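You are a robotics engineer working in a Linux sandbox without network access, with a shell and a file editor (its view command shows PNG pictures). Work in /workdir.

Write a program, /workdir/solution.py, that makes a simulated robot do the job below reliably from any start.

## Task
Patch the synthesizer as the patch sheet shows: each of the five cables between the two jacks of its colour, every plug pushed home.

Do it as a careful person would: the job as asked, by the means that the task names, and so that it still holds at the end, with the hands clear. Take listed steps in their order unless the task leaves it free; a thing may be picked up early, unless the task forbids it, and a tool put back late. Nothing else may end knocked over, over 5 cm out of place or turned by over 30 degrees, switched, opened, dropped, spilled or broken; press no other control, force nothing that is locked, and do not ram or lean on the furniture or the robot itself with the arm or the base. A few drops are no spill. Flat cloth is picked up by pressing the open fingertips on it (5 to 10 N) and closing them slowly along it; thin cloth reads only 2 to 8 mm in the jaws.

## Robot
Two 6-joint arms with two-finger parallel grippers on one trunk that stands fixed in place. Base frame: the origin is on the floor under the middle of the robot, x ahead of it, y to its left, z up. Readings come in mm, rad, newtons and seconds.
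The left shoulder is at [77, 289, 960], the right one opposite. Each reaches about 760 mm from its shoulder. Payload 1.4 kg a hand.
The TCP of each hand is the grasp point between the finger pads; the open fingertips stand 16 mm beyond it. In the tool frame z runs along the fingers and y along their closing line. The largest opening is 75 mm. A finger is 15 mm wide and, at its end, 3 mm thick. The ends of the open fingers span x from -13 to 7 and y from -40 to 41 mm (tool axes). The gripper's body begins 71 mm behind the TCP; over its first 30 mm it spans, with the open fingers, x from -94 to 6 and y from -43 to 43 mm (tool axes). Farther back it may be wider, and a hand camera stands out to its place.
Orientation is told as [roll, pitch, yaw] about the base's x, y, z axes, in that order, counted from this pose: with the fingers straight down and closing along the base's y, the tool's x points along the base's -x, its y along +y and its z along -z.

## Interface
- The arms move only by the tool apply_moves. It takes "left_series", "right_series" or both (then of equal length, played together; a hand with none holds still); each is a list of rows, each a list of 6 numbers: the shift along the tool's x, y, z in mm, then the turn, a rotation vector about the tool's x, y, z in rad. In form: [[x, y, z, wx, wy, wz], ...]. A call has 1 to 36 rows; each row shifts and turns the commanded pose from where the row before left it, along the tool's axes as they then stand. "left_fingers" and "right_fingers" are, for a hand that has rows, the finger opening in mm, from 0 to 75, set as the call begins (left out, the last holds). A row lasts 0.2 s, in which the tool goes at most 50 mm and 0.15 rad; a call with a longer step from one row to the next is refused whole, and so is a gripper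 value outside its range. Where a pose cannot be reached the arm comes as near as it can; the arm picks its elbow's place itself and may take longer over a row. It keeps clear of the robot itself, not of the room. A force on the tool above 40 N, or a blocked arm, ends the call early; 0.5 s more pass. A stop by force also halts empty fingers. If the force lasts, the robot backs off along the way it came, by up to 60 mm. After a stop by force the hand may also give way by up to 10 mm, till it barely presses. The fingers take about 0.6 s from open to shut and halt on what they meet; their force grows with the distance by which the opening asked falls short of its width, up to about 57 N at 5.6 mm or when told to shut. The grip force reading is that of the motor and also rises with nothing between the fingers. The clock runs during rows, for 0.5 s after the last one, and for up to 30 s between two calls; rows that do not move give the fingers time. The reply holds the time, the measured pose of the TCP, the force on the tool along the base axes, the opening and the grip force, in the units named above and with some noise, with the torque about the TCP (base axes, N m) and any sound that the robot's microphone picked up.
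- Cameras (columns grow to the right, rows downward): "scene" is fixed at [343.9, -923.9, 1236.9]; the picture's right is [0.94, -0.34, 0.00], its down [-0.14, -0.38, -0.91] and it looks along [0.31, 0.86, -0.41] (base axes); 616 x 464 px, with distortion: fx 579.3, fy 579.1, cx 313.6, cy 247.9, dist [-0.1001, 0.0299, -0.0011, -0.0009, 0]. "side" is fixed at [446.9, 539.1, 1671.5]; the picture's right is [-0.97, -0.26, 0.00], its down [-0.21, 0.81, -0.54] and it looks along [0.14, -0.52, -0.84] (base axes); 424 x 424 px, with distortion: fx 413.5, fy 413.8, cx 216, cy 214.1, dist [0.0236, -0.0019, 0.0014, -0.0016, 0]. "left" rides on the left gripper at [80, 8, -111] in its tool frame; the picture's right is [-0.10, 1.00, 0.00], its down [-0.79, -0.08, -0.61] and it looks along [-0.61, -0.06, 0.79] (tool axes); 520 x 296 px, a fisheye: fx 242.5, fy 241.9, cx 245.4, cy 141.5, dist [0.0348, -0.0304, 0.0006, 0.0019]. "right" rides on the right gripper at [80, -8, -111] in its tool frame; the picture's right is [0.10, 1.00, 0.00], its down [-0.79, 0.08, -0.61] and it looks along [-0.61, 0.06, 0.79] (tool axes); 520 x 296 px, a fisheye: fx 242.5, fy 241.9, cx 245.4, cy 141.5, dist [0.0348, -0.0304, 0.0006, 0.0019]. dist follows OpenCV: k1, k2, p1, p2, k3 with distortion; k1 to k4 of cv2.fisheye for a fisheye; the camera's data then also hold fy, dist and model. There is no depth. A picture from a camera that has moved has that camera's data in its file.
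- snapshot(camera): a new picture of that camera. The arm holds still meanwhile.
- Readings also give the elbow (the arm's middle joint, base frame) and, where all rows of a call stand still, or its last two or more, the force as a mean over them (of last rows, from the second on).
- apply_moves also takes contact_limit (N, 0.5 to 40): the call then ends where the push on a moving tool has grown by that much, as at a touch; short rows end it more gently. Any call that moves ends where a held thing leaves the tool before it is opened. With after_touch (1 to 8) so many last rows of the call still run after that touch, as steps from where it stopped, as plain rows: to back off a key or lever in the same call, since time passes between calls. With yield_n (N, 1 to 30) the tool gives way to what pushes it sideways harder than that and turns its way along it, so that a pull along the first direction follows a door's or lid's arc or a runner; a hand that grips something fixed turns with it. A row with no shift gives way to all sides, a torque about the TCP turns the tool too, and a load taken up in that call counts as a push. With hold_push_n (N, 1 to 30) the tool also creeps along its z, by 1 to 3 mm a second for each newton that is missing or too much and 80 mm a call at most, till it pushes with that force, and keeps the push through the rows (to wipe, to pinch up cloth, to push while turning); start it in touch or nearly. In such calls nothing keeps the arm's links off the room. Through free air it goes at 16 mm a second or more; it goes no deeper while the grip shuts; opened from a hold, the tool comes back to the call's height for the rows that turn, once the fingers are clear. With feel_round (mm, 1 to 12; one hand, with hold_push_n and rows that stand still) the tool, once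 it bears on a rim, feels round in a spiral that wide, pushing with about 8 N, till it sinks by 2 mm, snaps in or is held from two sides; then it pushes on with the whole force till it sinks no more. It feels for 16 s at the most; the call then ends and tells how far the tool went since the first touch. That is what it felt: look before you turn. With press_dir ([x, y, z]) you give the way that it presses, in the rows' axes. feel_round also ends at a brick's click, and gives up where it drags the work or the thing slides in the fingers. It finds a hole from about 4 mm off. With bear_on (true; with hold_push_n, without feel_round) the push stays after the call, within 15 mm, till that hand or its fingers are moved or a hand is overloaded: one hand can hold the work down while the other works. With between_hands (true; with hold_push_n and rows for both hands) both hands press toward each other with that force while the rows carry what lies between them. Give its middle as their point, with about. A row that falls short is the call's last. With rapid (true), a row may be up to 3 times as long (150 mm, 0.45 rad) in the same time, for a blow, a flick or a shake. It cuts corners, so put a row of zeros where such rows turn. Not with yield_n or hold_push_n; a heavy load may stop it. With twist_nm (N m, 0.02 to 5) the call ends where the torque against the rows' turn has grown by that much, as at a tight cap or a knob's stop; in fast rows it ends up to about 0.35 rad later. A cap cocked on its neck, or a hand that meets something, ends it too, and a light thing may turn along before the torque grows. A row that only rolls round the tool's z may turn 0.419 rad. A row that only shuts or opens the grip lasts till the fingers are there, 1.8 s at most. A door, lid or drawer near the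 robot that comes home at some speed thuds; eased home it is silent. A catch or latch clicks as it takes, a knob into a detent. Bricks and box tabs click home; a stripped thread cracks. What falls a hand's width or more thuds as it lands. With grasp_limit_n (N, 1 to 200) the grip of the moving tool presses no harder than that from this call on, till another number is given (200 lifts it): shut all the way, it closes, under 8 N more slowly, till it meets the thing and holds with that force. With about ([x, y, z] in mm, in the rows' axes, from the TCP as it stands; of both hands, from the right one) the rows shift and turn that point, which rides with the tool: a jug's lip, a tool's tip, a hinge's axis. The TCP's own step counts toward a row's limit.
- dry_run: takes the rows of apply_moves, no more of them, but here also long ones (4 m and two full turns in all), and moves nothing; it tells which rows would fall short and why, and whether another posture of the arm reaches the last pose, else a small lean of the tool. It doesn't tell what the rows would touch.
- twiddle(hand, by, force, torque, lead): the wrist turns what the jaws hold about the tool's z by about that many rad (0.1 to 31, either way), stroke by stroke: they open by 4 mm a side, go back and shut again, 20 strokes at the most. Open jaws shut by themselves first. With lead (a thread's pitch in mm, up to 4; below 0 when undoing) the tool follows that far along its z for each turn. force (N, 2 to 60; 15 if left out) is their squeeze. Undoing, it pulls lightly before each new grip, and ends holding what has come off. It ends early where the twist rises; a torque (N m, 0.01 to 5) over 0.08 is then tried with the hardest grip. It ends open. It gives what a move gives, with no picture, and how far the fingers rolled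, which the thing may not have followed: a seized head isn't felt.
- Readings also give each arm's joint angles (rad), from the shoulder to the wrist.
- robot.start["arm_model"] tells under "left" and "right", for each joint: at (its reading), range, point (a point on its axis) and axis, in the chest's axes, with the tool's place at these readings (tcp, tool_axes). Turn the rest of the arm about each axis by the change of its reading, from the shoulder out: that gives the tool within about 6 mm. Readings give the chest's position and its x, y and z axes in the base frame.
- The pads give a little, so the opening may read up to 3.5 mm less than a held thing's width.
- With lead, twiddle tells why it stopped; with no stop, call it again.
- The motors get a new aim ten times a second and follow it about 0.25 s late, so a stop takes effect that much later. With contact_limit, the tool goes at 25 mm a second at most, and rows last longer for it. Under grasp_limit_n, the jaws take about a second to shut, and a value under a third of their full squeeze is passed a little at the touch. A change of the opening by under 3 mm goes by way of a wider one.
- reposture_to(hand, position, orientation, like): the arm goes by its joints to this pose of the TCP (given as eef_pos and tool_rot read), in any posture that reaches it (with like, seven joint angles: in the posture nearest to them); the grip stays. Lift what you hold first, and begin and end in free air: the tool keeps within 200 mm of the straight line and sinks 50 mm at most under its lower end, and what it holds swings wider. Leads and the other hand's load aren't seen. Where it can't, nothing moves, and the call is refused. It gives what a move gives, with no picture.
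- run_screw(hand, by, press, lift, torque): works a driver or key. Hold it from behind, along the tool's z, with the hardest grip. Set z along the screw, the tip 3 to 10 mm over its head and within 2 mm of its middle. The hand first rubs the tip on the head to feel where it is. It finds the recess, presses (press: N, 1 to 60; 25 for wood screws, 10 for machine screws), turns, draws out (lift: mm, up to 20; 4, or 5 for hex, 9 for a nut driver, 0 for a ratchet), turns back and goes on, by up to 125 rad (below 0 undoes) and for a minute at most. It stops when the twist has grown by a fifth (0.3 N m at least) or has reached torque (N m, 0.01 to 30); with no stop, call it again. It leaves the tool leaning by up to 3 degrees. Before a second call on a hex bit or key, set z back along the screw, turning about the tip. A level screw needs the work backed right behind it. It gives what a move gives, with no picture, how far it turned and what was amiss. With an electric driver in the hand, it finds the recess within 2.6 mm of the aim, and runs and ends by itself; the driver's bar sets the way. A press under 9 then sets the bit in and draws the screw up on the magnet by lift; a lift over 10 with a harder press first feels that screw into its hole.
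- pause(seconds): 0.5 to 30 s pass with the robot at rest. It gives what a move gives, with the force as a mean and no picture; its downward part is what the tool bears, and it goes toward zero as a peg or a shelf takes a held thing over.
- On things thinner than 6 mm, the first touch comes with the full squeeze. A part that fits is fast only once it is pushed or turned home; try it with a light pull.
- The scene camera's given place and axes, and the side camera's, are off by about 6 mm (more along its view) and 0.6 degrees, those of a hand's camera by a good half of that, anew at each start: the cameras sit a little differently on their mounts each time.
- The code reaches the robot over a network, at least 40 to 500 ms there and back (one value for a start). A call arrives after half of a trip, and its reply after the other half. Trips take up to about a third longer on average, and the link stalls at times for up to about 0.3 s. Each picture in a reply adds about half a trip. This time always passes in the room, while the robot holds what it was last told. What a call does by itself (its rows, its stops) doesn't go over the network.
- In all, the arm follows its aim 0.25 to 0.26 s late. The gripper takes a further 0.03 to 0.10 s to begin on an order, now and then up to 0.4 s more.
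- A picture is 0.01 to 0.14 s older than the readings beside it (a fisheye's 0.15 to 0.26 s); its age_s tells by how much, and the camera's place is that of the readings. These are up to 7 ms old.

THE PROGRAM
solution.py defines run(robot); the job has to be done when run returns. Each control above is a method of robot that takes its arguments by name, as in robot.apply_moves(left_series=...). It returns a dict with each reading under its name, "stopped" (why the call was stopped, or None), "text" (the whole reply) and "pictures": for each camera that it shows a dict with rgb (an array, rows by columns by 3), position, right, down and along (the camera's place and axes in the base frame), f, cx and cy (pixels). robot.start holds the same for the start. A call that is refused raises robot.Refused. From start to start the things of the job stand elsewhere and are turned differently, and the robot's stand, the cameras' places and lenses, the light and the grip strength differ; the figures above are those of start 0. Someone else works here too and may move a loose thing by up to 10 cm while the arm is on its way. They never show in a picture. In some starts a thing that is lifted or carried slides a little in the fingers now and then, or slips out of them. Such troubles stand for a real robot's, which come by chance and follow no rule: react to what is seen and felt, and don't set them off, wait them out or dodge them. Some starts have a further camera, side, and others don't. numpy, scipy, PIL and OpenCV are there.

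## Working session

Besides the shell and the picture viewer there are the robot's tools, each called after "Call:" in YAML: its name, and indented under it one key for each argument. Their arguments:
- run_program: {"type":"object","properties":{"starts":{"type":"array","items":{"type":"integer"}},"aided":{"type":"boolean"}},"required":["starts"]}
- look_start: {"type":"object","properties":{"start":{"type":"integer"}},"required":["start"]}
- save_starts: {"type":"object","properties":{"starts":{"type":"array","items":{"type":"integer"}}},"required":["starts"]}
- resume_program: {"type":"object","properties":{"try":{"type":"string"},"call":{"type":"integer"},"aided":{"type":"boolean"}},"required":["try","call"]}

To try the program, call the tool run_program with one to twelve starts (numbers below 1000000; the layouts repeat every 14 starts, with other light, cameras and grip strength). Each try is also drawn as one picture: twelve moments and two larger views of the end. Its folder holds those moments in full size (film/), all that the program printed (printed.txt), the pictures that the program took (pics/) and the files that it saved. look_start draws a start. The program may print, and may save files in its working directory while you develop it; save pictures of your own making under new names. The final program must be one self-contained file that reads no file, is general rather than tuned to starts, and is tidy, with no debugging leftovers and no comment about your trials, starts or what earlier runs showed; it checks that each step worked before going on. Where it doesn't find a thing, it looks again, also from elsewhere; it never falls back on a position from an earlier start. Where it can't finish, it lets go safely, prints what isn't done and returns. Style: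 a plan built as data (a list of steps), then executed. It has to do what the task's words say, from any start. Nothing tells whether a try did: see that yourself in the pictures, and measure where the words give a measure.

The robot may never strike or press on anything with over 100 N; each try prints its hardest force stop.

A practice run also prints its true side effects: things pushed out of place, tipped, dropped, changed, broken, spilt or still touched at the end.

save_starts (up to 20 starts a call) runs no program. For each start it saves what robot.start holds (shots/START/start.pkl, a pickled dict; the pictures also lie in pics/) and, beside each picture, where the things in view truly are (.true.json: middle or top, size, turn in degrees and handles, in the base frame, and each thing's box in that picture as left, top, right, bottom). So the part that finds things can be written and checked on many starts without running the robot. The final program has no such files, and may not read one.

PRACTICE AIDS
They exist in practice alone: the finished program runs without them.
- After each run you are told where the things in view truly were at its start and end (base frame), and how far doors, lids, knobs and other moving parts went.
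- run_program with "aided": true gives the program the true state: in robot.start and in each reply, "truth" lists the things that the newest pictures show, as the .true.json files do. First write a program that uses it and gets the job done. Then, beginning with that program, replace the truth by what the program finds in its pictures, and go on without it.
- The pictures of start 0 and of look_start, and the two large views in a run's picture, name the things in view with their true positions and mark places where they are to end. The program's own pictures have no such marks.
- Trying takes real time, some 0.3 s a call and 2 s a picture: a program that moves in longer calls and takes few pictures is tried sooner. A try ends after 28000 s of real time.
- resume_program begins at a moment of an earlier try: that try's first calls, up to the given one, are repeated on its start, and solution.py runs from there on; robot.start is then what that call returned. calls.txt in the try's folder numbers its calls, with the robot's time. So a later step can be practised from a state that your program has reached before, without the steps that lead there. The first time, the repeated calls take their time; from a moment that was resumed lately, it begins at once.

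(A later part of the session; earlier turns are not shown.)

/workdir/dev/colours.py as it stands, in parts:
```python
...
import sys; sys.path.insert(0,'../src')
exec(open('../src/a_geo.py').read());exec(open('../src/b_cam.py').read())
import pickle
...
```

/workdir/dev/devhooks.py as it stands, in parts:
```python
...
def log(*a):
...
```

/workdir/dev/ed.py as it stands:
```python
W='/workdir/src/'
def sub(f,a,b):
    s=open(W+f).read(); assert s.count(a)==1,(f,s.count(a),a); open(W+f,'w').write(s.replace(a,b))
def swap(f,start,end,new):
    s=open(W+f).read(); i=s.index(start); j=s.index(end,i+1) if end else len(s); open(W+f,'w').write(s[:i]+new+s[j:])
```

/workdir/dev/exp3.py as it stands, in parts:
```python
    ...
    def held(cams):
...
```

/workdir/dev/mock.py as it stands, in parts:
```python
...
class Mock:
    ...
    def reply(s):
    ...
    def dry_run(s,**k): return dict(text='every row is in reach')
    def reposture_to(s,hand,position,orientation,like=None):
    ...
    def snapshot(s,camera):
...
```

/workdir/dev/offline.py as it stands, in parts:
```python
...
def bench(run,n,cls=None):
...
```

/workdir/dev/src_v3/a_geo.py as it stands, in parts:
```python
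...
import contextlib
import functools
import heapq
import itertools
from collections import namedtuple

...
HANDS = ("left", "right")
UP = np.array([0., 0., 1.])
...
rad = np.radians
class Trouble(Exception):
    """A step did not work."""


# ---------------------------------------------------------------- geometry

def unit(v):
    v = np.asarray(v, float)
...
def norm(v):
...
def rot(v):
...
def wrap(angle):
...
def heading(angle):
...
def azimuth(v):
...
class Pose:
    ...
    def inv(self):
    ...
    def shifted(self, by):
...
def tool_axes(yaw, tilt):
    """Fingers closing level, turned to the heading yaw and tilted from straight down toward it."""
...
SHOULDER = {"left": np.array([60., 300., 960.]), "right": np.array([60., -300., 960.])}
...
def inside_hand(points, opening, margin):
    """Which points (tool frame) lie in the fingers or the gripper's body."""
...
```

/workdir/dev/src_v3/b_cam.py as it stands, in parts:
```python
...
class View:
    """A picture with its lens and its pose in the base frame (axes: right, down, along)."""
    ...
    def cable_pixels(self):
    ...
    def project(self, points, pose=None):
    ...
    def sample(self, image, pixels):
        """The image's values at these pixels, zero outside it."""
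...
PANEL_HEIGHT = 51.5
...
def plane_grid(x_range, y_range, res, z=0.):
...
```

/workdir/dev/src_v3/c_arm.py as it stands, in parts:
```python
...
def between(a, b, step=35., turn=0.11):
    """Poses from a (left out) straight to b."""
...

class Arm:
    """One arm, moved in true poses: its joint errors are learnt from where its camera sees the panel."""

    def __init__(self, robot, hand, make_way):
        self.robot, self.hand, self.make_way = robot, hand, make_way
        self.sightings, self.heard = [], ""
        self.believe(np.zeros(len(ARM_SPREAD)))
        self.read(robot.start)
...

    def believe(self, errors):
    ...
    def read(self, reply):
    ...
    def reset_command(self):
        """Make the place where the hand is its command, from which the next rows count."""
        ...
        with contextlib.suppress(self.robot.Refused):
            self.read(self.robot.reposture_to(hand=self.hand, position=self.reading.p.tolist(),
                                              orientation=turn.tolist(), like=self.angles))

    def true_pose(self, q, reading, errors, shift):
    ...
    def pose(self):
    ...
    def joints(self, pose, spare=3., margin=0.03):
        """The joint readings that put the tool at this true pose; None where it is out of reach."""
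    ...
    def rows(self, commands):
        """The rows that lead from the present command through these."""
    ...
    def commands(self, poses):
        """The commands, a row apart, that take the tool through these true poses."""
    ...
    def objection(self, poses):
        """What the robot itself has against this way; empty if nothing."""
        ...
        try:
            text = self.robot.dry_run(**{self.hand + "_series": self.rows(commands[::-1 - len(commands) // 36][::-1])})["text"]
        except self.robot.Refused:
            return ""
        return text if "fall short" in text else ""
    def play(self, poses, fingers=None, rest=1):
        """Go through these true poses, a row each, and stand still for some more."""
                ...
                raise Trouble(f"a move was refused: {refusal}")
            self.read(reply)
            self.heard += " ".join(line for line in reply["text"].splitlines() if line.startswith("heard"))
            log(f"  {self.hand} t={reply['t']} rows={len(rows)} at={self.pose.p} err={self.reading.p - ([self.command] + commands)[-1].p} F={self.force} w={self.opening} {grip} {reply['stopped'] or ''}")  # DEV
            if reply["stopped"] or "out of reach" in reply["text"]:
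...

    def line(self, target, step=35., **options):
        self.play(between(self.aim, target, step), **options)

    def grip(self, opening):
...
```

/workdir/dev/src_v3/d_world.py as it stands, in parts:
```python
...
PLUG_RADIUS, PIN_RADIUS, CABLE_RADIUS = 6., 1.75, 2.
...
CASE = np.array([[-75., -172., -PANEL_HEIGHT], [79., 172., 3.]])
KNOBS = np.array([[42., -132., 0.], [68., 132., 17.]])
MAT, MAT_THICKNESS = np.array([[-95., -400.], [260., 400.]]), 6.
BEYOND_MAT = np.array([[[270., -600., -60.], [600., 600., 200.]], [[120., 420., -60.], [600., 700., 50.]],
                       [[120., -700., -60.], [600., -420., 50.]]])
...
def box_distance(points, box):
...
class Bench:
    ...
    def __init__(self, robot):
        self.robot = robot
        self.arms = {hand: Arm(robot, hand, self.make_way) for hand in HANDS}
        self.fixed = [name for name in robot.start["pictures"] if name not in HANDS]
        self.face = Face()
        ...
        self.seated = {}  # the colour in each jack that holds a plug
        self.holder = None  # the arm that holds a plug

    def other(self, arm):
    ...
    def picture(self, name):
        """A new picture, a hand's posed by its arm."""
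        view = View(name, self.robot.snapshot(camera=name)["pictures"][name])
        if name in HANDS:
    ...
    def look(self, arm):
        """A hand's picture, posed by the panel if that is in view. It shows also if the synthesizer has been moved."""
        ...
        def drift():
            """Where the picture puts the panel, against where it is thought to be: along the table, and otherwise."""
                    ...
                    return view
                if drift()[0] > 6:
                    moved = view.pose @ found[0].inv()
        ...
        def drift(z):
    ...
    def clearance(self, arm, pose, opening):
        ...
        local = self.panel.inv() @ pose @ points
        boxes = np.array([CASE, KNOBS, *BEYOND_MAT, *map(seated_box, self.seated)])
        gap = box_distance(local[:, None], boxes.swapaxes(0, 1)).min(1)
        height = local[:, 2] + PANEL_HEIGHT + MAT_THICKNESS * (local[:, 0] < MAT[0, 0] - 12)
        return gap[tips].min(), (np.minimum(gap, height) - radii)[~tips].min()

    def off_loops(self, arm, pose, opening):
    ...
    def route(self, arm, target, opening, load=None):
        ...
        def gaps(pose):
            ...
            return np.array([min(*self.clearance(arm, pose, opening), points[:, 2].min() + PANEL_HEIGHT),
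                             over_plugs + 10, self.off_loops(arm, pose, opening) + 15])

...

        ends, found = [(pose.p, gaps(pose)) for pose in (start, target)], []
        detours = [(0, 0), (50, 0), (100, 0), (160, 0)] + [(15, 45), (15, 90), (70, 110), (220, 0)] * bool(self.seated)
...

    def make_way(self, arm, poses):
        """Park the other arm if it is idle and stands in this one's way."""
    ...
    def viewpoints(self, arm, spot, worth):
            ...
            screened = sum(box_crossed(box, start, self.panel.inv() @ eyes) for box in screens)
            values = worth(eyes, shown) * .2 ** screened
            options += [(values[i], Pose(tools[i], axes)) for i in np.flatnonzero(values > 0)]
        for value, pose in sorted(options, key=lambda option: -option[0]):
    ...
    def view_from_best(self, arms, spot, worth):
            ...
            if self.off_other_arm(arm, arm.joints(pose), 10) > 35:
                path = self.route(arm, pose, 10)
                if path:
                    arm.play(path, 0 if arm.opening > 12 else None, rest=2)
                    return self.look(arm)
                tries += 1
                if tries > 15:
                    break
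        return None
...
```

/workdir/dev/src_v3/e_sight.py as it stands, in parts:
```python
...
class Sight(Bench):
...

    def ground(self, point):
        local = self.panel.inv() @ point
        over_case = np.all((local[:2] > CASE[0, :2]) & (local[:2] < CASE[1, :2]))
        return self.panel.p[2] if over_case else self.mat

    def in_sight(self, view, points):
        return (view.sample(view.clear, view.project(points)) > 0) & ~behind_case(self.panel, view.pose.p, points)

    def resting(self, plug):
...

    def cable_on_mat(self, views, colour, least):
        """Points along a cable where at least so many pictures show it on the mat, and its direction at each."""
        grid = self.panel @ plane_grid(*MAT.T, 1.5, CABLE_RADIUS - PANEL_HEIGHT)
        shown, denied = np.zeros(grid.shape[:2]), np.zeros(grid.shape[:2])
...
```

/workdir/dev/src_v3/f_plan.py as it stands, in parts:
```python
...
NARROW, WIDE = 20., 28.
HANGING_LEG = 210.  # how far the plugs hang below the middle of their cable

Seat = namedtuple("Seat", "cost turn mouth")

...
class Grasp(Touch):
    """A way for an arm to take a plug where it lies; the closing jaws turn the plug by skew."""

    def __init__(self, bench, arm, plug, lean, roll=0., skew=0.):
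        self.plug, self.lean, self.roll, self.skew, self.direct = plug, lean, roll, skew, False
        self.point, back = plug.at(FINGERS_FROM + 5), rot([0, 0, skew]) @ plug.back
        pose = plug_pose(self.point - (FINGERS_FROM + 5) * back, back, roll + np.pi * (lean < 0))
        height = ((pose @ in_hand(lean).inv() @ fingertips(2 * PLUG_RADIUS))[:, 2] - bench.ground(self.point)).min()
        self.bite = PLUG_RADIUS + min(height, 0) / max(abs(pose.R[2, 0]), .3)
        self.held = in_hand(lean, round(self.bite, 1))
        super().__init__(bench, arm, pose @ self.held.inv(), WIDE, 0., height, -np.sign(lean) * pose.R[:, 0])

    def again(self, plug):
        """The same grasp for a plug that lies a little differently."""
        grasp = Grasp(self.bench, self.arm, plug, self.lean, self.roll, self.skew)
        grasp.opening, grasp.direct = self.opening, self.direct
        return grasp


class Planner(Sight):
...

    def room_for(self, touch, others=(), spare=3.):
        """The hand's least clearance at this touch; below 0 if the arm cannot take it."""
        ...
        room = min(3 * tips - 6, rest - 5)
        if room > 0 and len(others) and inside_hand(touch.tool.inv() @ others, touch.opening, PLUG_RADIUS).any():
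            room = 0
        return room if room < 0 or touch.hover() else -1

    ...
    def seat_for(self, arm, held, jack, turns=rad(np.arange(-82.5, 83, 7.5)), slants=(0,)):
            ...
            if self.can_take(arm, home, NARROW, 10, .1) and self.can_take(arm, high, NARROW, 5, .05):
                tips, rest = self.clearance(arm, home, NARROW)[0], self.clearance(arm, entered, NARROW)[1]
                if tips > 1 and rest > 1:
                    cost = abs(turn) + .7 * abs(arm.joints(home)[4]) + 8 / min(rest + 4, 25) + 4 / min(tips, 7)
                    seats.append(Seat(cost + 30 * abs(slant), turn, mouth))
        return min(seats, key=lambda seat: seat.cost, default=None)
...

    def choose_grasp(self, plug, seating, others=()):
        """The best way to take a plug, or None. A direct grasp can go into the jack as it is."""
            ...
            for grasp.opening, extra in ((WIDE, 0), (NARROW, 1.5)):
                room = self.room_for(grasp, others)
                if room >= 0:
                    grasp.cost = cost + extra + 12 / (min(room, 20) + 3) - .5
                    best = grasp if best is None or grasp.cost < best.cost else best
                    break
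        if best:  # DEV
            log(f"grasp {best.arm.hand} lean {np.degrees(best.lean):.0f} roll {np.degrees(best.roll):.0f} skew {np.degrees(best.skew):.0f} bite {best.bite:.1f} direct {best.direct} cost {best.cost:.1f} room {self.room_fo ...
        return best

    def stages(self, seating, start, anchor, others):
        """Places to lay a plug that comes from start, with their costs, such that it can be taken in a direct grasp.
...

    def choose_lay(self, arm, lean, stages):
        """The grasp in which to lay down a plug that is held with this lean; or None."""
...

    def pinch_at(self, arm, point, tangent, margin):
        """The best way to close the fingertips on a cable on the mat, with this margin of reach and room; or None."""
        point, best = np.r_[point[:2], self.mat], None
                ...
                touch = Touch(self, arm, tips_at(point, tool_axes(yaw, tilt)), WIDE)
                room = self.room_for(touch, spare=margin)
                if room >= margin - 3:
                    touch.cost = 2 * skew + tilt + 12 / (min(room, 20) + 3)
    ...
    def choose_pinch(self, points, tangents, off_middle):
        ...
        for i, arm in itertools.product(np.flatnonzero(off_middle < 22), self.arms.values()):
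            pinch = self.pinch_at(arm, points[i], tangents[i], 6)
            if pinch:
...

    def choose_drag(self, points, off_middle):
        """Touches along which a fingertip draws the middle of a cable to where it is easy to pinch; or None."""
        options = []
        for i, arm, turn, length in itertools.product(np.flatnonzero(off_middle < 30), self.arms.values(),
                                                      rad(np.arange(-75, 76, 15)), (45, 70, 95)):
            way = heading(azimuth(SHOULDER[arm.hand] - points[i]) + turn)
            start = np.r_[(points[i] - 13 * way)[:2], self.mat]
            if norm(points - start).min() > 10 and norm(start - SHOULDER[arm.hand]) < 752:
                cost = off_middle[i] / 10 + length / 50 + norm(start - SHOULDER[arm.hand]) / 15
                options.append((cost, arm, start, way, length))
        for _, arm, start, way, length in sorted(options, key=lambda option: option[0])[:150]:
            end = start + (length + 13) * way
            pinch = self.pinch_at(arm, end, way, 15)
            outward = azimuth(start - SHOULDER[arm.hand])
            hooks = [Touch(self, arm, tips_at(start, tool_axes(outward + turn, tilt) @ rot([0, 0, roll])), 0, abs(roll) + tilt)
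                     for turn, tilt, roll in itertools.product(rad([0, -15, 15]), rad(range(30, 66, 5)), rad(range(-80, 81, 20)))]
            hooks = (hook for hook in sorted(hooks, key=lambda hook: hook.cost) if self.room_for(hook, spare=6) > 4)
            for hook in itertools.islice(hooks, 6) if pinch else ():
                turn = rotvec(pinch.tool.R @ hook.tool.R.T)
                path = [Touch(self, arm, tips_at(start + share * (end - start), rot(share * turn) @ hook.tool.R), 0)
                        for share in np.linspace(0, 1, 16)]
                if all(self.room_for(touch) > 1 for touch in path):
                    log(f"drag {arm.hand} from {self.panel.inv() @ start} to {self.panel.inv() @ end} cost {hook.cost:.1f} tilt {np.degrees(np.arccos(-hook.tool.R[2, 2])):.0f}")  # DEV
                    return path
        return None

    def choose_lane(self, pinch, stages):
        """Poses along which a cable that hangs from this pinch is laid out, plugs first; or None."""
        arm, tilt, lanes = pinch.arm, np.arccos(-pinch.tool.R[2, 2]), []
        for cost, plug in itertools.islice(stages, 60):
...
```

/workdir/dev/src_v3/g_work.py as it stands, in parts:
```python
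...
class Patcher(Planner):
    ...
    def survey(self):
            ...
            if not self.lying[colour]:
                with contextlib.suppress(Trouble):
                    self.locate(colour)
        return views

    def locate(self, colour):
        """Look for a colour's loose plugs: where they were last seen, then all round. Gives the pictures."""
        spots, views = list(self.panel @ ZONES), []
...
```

```bash
cd /workdir/dev; cat > e1.py <<'E'
from ed import *
sub('a_geo.py','from collections import namedtuple','from collections import Counter, namedtuple')
sub('a_geo.py','''    """A step did not work."""
''','''    """A step did not work."""


class Blocked(Trouble):
    """A step cannot be done as things lie now."""
''')
# ---- arm
sub('c_arm.py','''class Arm:
    """One arm, moved in true poses: its joint errors are learnt from where its camera sees the panel."""

    def __init__(self, robot, hand, make_way):
        self.robot, self.hand, self.make_way = robot, hand, make_way
        self.sightings, self.heard = [], ""
''','''class Ear:
    """Counts the plugs that are home by their sounds: a snap as one goes in, a pop as one comes out."""

    def __init__(self):
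        self.home = 0

    def listen(self, reply):
        for line in reply["text"].splitlines():
            if line.startswith("heard"):
                self.home += line.count("snap") - line.count("pop")
        return reply


class Arm:
    """One arm, moved in true poses: its joint errors are learnt from where its camera sees the panel."""

    def __init__(self, robot, hand, ear, make_way):
        self.robot, self.hand, self.ear, self.make_way = robot, hand, ear, make_way
        self.sightings = []
''')
sub('c_arm.py','''            self.read(self.robot.reposture_to(hand=self.hand, position=self.reading.p.tolist(),
                                              orientation=turn.tolist(), like=self.angles))
''','''            self.read(self.ear.listen(self.robot.reposture_to(
                hand=self.hand, position=self.reading.p.tolist(), orientation=turn.tolist(), like=self.angles)))
''')
sub('c_arm.py','''        try:
            text = self.robot.dry_run(**{self.hand + "_series": self.rows(commands[::-1 - len(commands) // 36][::-1])})["text"]
''','''        rows = self.rows(commands[::-1 - len(commands) // 36][::-1])
        try:
            text = self.ear.listen(self.robot.dry_run(**{self.hand + "_series": rows}))["text"]
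''')
sub('c_arm.py','''            self.read(reply)
            self.heard += " ".join(line for line in reply["text"].splitlines() if line.startswith("heard"))
''','''            self.read(self.ear.listen(reply))
''')
sub('c_arm.py','''    def line(self, target, step=35., **options):
        self.play(between(self.aim, target, step), **options)
''','''    def follow(self, poses, step, **options):
        """Go through these poses in steps of at most this length."""
        self.play([pose for a, b in zip([self.aim] + poses, poses) for pose in between(a, b, step)], **options)

    def line(self, target, step=35., **options):
        self.follow([target], step, **options)
''')
# ---- world
sub('d_world.py','''MAT, MAT_THICKNESS = np.array([[-95., -400.], [260., 400.]]), 6.
''','''MAT = np.array([[-95., -400., -200.], [260., 400., -PANEL_HEIGHT]])
TABLE = np.array([[-155., -900., -200.], [900., 900., -PANEL_HEIGHT - 6]])
''')
sub('d_world.py','''        self.robot = robot
        self.arms = {hand: Arm(robot, hand, self.make_way) for hand in HANDS}
''','''        self.robot, self.ear = robot, Ear()
        self.arms = {hand: Arm(robot, hand, self.ear, self.make_way) for hand in HANDS}
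''')
sub('d_world.py','''        self.holder = None  # the arm that holds a plug
''','''        self.holder = None  # the arm that holds a plug or a cable
        self.trail = []  # the way along which it has carried that
''')
sub('d_world.py','''View(name, self.robot.snapshot(camera=name)["pictures"][name])''','''View(name, self.ear.listen(self.robot.snapshot(camera=name))["pictures"][name])''')
sub('d_world.py','if drift()[0] > 6:','if drift()[0] > 5:')
sub('d_world.py','''        boxes = np.array([CASE, KNOBS, *BEYOND_MAT, *map(seated_box, self.seated)])
        gap = box_distance(local[:, None], boxes.swapaxes(0, 1)).min(1)
        height = local[:, 2] + PANEL_HEIGHT + MAT_THICKNESS * (local[:, 0] < MAT[0, 0] - 12)
        return gap[tips].min(), (np.minimum(gap, height) - radii)[~tips].min()
''','''        boxes = np.array([MAT, TABLE, CASE, KNOBS, *BEYOND_MAT, *map(seated_box, self.seated)])
        gaps = box_distance(local[:, None], boxes.swapaxes(0, 1))
        return gaps[tips, 2:].min(), (gaps.min(1) - radii)[~tips].min()
''')
sub('d_world.py','self.off_loops(arm, pose, opening) + 15])','self.off_loops(arm, pose, opening) - 20])')
swap('d_world.py','        ends, found = [(pose.p','    def make_way','''        def paths():
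            """Those that keep well off the standing cables, the shortest first; then those that come least near."""
            detours = [(0, 0), (50, 0), (100, 0), (160, 0)] + [(15, 45), (15, 90), (70, 120), (240, 0)] * bool(self.seated)
            firsts, lasts = ([(norm(d), via(pose, *d)) for d in detours] for pose in (start, target))
            others = []
            for (length, a), (more, b) in sorted(itertools.product(firsts, lasts), key=lambda pair: pair[0][0] + pair[1][0]):
                for middle in (between, by_joints):
                    path = (between(start, a) if length else []) + middle(a, b) + (between(b, target) if more else [])
                    worst = brushing(path)
                    if worst is not None and worst < 3:
                        yield path
                    elif worst:
                        others.append((worst + (length + more) / 20, path))
            log("brushing route", sorted(round(cost) for cost, _ in others)[:3])  # DEV
            yield from (path for _, path in sorted(others, key=lambda other: other[0]))

        ends = [(pose.p, gaps(pose)) for pose in (start, target)]
        if brushing([target]) is None:
            return None
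        return next((path for path in itertools.islice(paths(), 6) if not arm.objection(path)), None)

    def travel(self, arm, target, fingers=None, load=None):
        path = self.route(arm, target, arm.opening if fingers is None else fingers, load)
        if path is None:
            raise Trouble(f"the {arm.hand} arm finds no free way")
        if arm is self.holder:
            self.trail += path
            arm.follow(path, 22, rest=2)
        else:
            arm.play(path, fingers, rest=2)
        if norm(arm.reading.p - arm.command.p) > 25:
            arm.reset_command()
            raise Trouble(f"something holds the {arm.hand} arm back")

''')
sub('d_world.py','''            values = worth(eyes, shown) * .2 ** screened
''','''            values = worth(eyes, shown) * .2 ** screened / norm(spot - SHOULDER[arm.hand]) ** 2
''')
sub('d_world.py','''                path = self.route(arm, pose, 10)
                if path:
                    arm.play(path, 0 if arm.opening > 12 else None, rest=2)
                    return self.look(arm)
                tries += 1
                if tries > 15:
''','''                with contextlib.suppress(Trouble):
                    self.travel(arm, pose, 0 if arm.opening > 12 else None)
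                    return self.look(arm)
                tries += 1
                if tries > 10:
''')
# ---- sight
swap('e_sight.py','    def ground(self, point):','    def in_sight','''    def ground(self, point):
        """The height of what is under a point: the panel, the mat or the table."""
        local = (self.panel.inv() @ point)[:2]
        if box_distance(local, CASE[:, :2]) < 0:
            return self.panel.p[2]
        return self.panel.p[2] + (MAT if box_distance(local, MAT[:, :2]) < 5 else TABLE)[1, 2]

''')
sub('e_sight.py','plane_grid(*MAT.T, 1.5,','plane_grid(*MAT.T[:2], 1.5,')
sub('e_sight.py','''    def cable_on_mat(self''','''    def clutter(self, views, plug):
        """Points round a plug at which the pictures show other plugs and cables."""
        steps = np.arange(-48., 49, 3)
        grid = np.array(list(itertools.product(steps, steps, (2, 6, 10, 15, 21, 28))))
        grid = (grid + [*plug.middle[:2], self.ground(plug.middle)]).reshape(len(steps), -1, 3)
        shown, denied = 0, False
        for view in views:
            own = outside_plug(view.pose.p, unit(grid - view.pose.p).reshape(-1, 3), plug.middle[None], plug.back[None]) < 2.5
            seen = self.in_sight(view, grid) & ~own.reshape(grid.shape[:2])
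            coloured = view.sample(cv2.dilate(view.cable_pixels(), np.ones((3, 3))), view.project(grid)) > 0
            shown, denied = shown + (seen & coloured), denied | (seen & ~coloured)
        return grid[(shown > 1) & ~denied]

    def cable_on_mat(self''')
E
python e1.py; grep -n "MAT\b\|MAT_TH" ../src/*.py | grep -v "^../src/d_world" | cut -c1-200
```

```text
../src/e_sight.py:138:        return self.panel.p[2] + (MAT if box_distance(local, MAT[:, :2]) < 5 else TABLE)[1, 2]
../src/e_sight.py:220:        grid = self.panel @ plane_grid(*MAT.T[:2], 1.5, CABLE_RADIUS - PANEL_HEIGHT)
../src/f_plan.py:160:            cost += 99 * (box_distance(far_end, MAT) > -12 or box_distance(far_end, CASE[:, :2]) < 20)
```

```bash
cd /workdir/dev; cat > e2.py <<'E'
from ed import *
sub('f_plan.py','''HANGING_LEG = 210.  # how far the plugs hang below the middle of their cable
''','''HANGING_LEG = 210.  # how far the plugs hang below the middle of their cable
LANE = 70.  # how far apart the plugs of a cable are laid
''')
swap('f_plan.py','''    """A way for an arm to take a plug where''','    def again(','''    """A way for an arm to take a plug where it lies; the closing jaws turn the plug by skew.

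    The fingers reach farther past a plug that is off the ground, and the lower one of the two keeps nearer to it.
    """

    def __init__(self, bench, arm, plug, lean, roll=0., skew=0.):
        self.plug, self.lean, self.roll, self.skew, self.direct = plug, lean, roll, skew, False
        self.point, back = plug.at(FINGERS_FROM + 5), rot([0, 0, skew]) @ plug.back
        pose = plug_pose(self.point - (FINGERS_FROM + 5) * back, back, roll + np.pi * (lean < 0))
        tool = pose @ in_hand(lean).inv()
        height = (tool @ fingertips(2 * PLUG_RADIUS))[:, 2].min() - min(bench.ground(self.point), plug.lowest())
        self.bite = PLUG_RADIUS + min(height, 0) / max(abs(pose.R[2, 0]), .3)
        self.deeper = np.clip(height / max(-tool.R[2, 2], .3), 0, 8)
        self.held = in_hand(lean, round(self.bite, 1)).shifted([0, 0, -self.deeper])
        tool = (pose @ self.held.inv()).shifted(tool.R[:, 1] * np.clip(6 * tool.R[2, 1], -3, 3))
        super().__init__(bench, arm, tool, WIDE, 0., height + self.deeper * tool.R[2, 2], -np.sign(lean) * pose.R[:, 0])

''')
sub('f_plan.py','def room_for(self, touch, others=(), spare=3.):','def room_for(self, touch, spare=3.):')
sub('f_plan.py','''        if room > 0 and len(others) and inside_hand(touch.tool.inv() @ others, touch.opening, PLUG_RADIUS).any():
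            room = 0
''','')
sub('f_plan.py','''                tips, rest = self.clearance(arm, home, NARROW)[0], self.clearance(arm, entered, NARROW)[1]
                if tips > 1 and rest > 1:
                    cost = abs(turn) + .7 * abs(arm.joints(home)[4]) + 8 / min(rest + 4, 25) + 4 / min(tips, 7)
''','''                tips, rest = self.clearance(arm, entered, NARROW)
                if tips > 1.5 and rest > 1:
                    cost = abs(turn) + .7 * abs(arm.joints(home)[4]) + 8 / min(rest + 4, 25) + 5 / min(tips, 9)
''')
sub('f_plan.py','def choose_grasp(self, plug, seating, others=()):','def choose_grasp(self, plug, seating, clutter=np.zeros((0, 3))):')
sub('f_plan.py','''                room = self.room_for(grasp, others)
                if room >= 0:
                    grasp.cost = cost + extra + 12 / (min(room, 20) + 3) - .5
                    best = grasp if best is None or grasp.cost < best.cost else best
                    break
''','''                room = self.room_for(grasp)
                if room >= 0:
                    in_the_way = min(inside_hand(grasp.tool.inv() @ clutter, grasp.opening, 2.5).sum(), 20)
                    grasp.cost = cost + extra + in_the_way / 5 + 12 / (min(room, 20) + 3) - .5
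                    best = copy.copy(grasp) if best is None or grasp.cost < best.cost else best
''')
sub('a_geo.py','import functools','import copy\nimport functools')
sub('f_plan.py','room {self.room_for(best, others):.1f} open {best.opening}")','room {self.room_for(best):.1f} open {best.opening} deeper {best.deeper:.1f} clutter {inside_hand(best.tool.inv() @ clutter, best.opening, 2.5).sum()}/{len(clutter)}")')
swap('f_plan.py','    def stages(self','    def choose_lay','''    def stages(self, seating, start, others, anchor=None, lane=None):
        """Places to lay a plug that comes from start, with their costs, such that it can be taken in a direct grasp.

        With an anchor, where its other end is seated, the plug should point away from there. With a lane, its
        cable comes along, the other plug so much nearer to the case, and no other cable may lie there.
        """
        options = []
        for x, y, turn in itertools.product(range(-55, 130, 20), range(-360, 361, 20), rad(np.arange(-180, 180, 15))):
            place = np.array([x, y, PLUG_RADIUS - PANEL_HEIGHT])
            plug = Plug(self.panel @ place, self.panel.R @ heading(turn))
            if lane:
                taken = np.array([[x, y], [x, y - np.sign(y) * lane], [x + 170, y - np.sign(y) * lane / 2]])
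                cost = abs(turn) / 2 + abs(x + 25) / 20 + abs(y) / 100
            elif anchor is None:
                taken = place[:2] + np.outer([0, 90, 170], heading(turn)[:2])
                cost = abs(turn) + abs(x + 40) / 40 + abs(y) / 100
            else:
                taken, needed = place[:2] + np.outer([0, 30], heading(turn)[:2]), norm(plug.at(90) - anchor) + 70
                cost = 1.5 * abs(wrap(azimuth(anchor - plug.middle) - azimuth(plug.back)))
                cost += abs(needed - 250) / 40 + 99 * (needed > 320)
            from_case = box_distance(taken, CASE[:, :2])
            cost += norm(plug.middle - start) / 200 + 60 / max(from_case[:-1].min() - 20, 1)
            cost += 99 * (box_distance(taken, MAT[:, :2]).max() > -12 or from_case[-1] < 20)
            if cost < 25 and len(others):
                room = cdist((self.panel.inv() @ others)[:, :2], taken).min()
                cost += max(70 - room, 0) / 10 + 99 * (lane is not None and room < 40)
            if cost < 60:
                options.append((cost, plug))
        for cost, plug in sorted(options, key=lambda option: option[0])[:1200]:
            for (hand, lean), extra in sorted(seating.items(), key=lambda item: item[1]):
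                takes = (Grasp(self, self.arms[hand], plug, rad(lean), 0, skew) for skew in (0, -.25, .25))
                if all(self.room_for(take) > 3 for take in takes):
                    yield cost + extra, plug
                    break

''')
sub('f_plan.py','''                room = self.room_for(touch, spare=margin)
                if room >= margin - 3:''','''                room = self.room_for(touch, 6)
                if room >= 3:''')
sub('f_plan.py','''tangent, margin):
        """The best way to close the fingertips on a cable on the mat, with this margin of reach and room; or None."""''','''tangent):
        """The best way to close the fingertips on a cable on the mat, or None."""''')
sub('f_plan.py','self.pinch_at(arm, points[i], tangents[i], 6)','self.pinch_at(arm, points[i], tangents[i])')
swap('f_plan.py','    def choose_drag','    def choose_lane','''    def choose_drag(self, points, off_middle):
        """Touches along which a fingertip, set down inside the bend of a cable, draws it nearer; or None."""
        options = []
        for i, arm, turn, length in itertools.product(np.flatnonzero(off_middle < 40), self.arms.values(),
                                                      rad(np.arange(-75, 76, 15)), (70, 95, 120)):
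            shoulder, inward = SHOULDER[arm.hand], points[norm(points - points[i]) < 50].mean(0) - points[i]
            way = heading(azimuth(shoulder - points[i]) + turn)
            start, end = (np.r_[(points[i] + ahead * way)[:2], self.mat] for ahead in (-14, length))
            room = box_distance(self.panel.inv() @ np.linspace(start, end, 6), CASE).min()
            if (norm(points - start).min() > 11 and unit(inward) @ way < -.3 and room > 45
                    and box_distance((self.panel.inv() @ end)[:2], MAT[:, :2]) < -30 and norm(start - shoulder) < 755):
                cost = off_middle[i] / 15 + norm(start - shoulder) / 30 + norm(end - shoulder) / 40 + 200 / room + length / 60
                options.append((cost, arm, start, end))
        for _, arm, start, end in sorted(options, key=lambda option: option[0])[:60]:
            outward = azimuth(start - SHOULDER[arm.hand])
            ways = itertools.product(rad([0, -15, 15]), rad(range(15, 66, 5)), rad(range(-80, 81, 20)))
            hooks = (tool_axes(outward + turn, tilt) @ rot([0, 0, roll])
                     for turn, tilt, roll in sorted(ways, key=lambda way: abs(way[0]) + way[1] + abs(way[2])))
            hooks = (axes for axes in hooks if self.room_for(Touch(self, arm, tips_at(start, axes), 0), 6) > 3)
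            for axes, upright in itertools.product(itertools.islice(hooks, 8), (.3, 0, .5)):
                path = [Touch(self, arm, tips_at(start + share * (end - start),
                                                 rot(share * upright * np.cross(UP, heading(outward))) @ axes), 0)
                        for share in np.linspace(0, 1, 16)]
                if all(self.room_for(touch) > 1 for touch in path):
                    log(f"drag {arm.hand} from {self.panel.inv() @ start} to {self.panel.inv() @ end} tilt {np.degrees(np.arccos(-axes[2, 2])):.0f} roll {np.degrees(np.arcsin(axes[2, 1])):.0f} upright {upright}")  # DEV
                    return path
        return None

''')
E
python e2.py; cat > t30.py <<'E'
from mock import *
import lib
lib.log=lambda *a:print('     ',*a)
def hairpin(o,a,n):
    pts=[o+a*s+n*sg*(22-6*max(0,s-100)/60) for sg in (-1,1) for s in np.arange(35,165,8)]
    tg=[a]*len(pts)
    for ph in rad(np.arange(-90,91,30)):
        pts.append(o+a*(170+16*np.cos(ph))+n*16*np.sin(ph));tg.append(-a*np.sin(ph)+n*np.cos(ph))
    return np.array(pts),np.array(tg)
X,Y=np.eye(3)[:2];Z=2-PANEL_HEIGHT
rng=np.random.default_rng(int(sys.argv[1]))
for st in map(int,sys.argv[2:]):
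    m=Mock(st);b=Patcher(m);b.panel=m.panel.shifted(1.5*UP);P=b.panel
    if int(sys.argv[1]):
        for a in b.arms.values(): a.believe(np.r_[0,0,0,rad(2.7)*rng.normal(size=3).clip(-2,2),np.zeros(12)])
    print('start',st,P.p,round(np.degrees(azimuth(P.R[:,0]))),[a.shift for a in b.arms.values()])
    cab={'purple':(np.array([187,-78,Z]),Y,X,('OUT',2))}
    for c,(o,a,n,j) in cab.items():
        t=time.time()
        pts,tg=hairpin(o,a,n);pts=P@pts;tg=tg@P.R.T;plugs=[Plug(P@(o+sg*22*n+4*UP),P.R@a) for sg in (-1,1)]
        d=cdist(pts,[p.middle for p in plugs]).min(1);off=d.max()-d;s=b.seating_costs(j)
        g=b.choose_grasp(plugs[0],s)
        if g: b.choose_lay(g.arm,g.lean,b.stages(s,g.point,[],None,LANE))
        pinch=b.choose_pinch(pts,tg,off)
        path=b.choose_drag(pts,off)
        if path:
            e=path[-1].tool@[0,0,16];w=unit(e-path[0].tool@[0,0,16]);w[2]=0
            pts,tg=hairpin(P.inv()@(e-184*w+2*UP),w@P.R,np.cross(UP,w@P.R));pts=P@pts;tg=tg@P.R.T
            pinch=b.choose_pinch(pts,tg,off) or pinch
        if pinch: b.choose_lane(pinch,b.stages(s,pinch.tool.p,np.array([P@[x,313,-45] for x in range(-70,140,30)]),None,0))
        print('       time',round(time.time()-t,1))
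E
cat lib.py; python t30.py 0 0 2 3 6 10 11 2>&1 | sed 's/  */ /g' | cut -c1-140
```

```text
import glob,pickle,time,sys,json
for _f in sorted(glob.glob('/workdir/src/[a-y]_*.py')): exec(compile(open(_f).read(),_f,'exec'))
from mont import mont
np.set_printoptions(precision=2,suppress=True,linewidth=170)
def toolpose(s,h): return Pose(s[h+'_eef_pos'],Rotation.from_euler('xyz',s[h+'_tool_rot']).as_matrix()@DOWN_POSE)
start 0 [526. -5. 795.5] 0 [array([0., 0., 0.]), array([0., 0., 0.])]
 grasp right lean 140 roll -10 skew -24 bite 4.5 direct False cost 13.7 room 6.0 open 28.0 deeper 0.0 clutter 0/0
 stage cost 8.7 at [ -35. -320. -45.5] heading 0
 pinch left at [187. 108. -51.5] tilt 52 yaw -39 cost 3.6 room 6
 drag left from [186.6 94. -51.5] to [189.2 178. -51.5] tilt 50 roll 15 upright 0
 pinch left at [193.3 178.3 -51.5] tilt 44 yaw -11 cost 1.6 room 22
 lane cost 9.5 at [-55. 260. -45.5] heading 0 yaw -68
 time 4.7
start 2 [523. -50. 795.5] 0 [array([0., 0., 0.]), array([0., 0., 0.])]
 grasp right lean 120 roll -25 skew 0 bite 2.4 direct False cost 13.0 room 13.5 open 28.0 deeper 0.0 clutter 0/0
 stage cost 8.7 at [ -35. -320. -45.5] heading 0
 pinch left at [187. 108. -51.5] tilt 52 yaw -35 cost 3.8 room 4
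 drag left from [185.7 94.1 -51.5] to [193.6 177.7 -51.5] tilt 45 roll 38 upright 0
 pinch left at [194.8 174.4 -51.5] tilt 48 yaw -15 cost 1.8 room 17
 lane cost 9.8 at [-55. 260. -45.5] heading 0 yaw -75
 time 4.5
start 3 [520. -44. 795.5] 0 [array([0., 0., 0.]), array([0., 0., 0.])]
 grasp right lean -100 roll -25 skew 0 bite 2.4 direct False cost 12.7 room 12.4 open 28.0 deeper 0.0 clutter 0/0
 stage cost 8.2 at [ -15. -340. -45.5] heading 75
 pinch left at [187. 108. -51.5] tilt 52 yaw -35 cost 4.0 room 3
 drag left from [185.8 94.1 -51.5] to [193.1 177.7 -51.5] tilt 50 roll 15 upright 0
 pinch left at [197.2 177.8 -51.5] tilt 48 yaw -7 cost 1.7 room 11
 lane cost 9.8 at [-55. 260. -45.5] heading 0 yaw -75
 time 4.6
start 6 [528. -87. 795.5] 1 [array([0., 0., 0.]), array([0., 0., 0.])]
 grasp right lean 120 roll -25 skew 0 bite 2.4 direct False cost 13.0 room 13.5 open 28.0 deeper 0.0 clutter 0/0
 stage cost 8.3 at [ -15. -320. -45.5] heading 75
 time 2.5
start 10 [526. 55.9 795.5] 3 [array([0., 0., 0.]), array([0., 0., 0.])]
 grasp right lean 130 roll -30 skew -12 bite 1.7 direct False cost 16.8 room 1.2 open 28.0 deeper 0.0 clutter 0/0
 stage cost 8.8 at [ -35. -320. -45.5] heading -60
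 pinch left at [195. 105.9 -51.5] tilt 48 yaw -34 cost 2.3 room 10
 drag left from [187.2 94. -51.5] to [185.8 178. -51.5] tilt 45 roll 14 upright 0
 pinch left at [198.3 176.3 -51.5] tilt 44 yaw -28 cost 1.6 room 25
 lane cost 9.5 at [-55. 260. -45.5] heading 0 yaw -65
 time 5.6
start 11 [ 523. -150. 795.5] 0 [array([0., 0., 0.]), array([0., 0., 0.])]
 grasp right lean -80 roll -25 skew 0 bite 2.4 direct False cost 12.4 room 12.2 open 28.0 deeper 0.0 clutter 0/0
 stage cost 8.1 at [ -15. -340. -45.5] heading 75
 time 2.0
```

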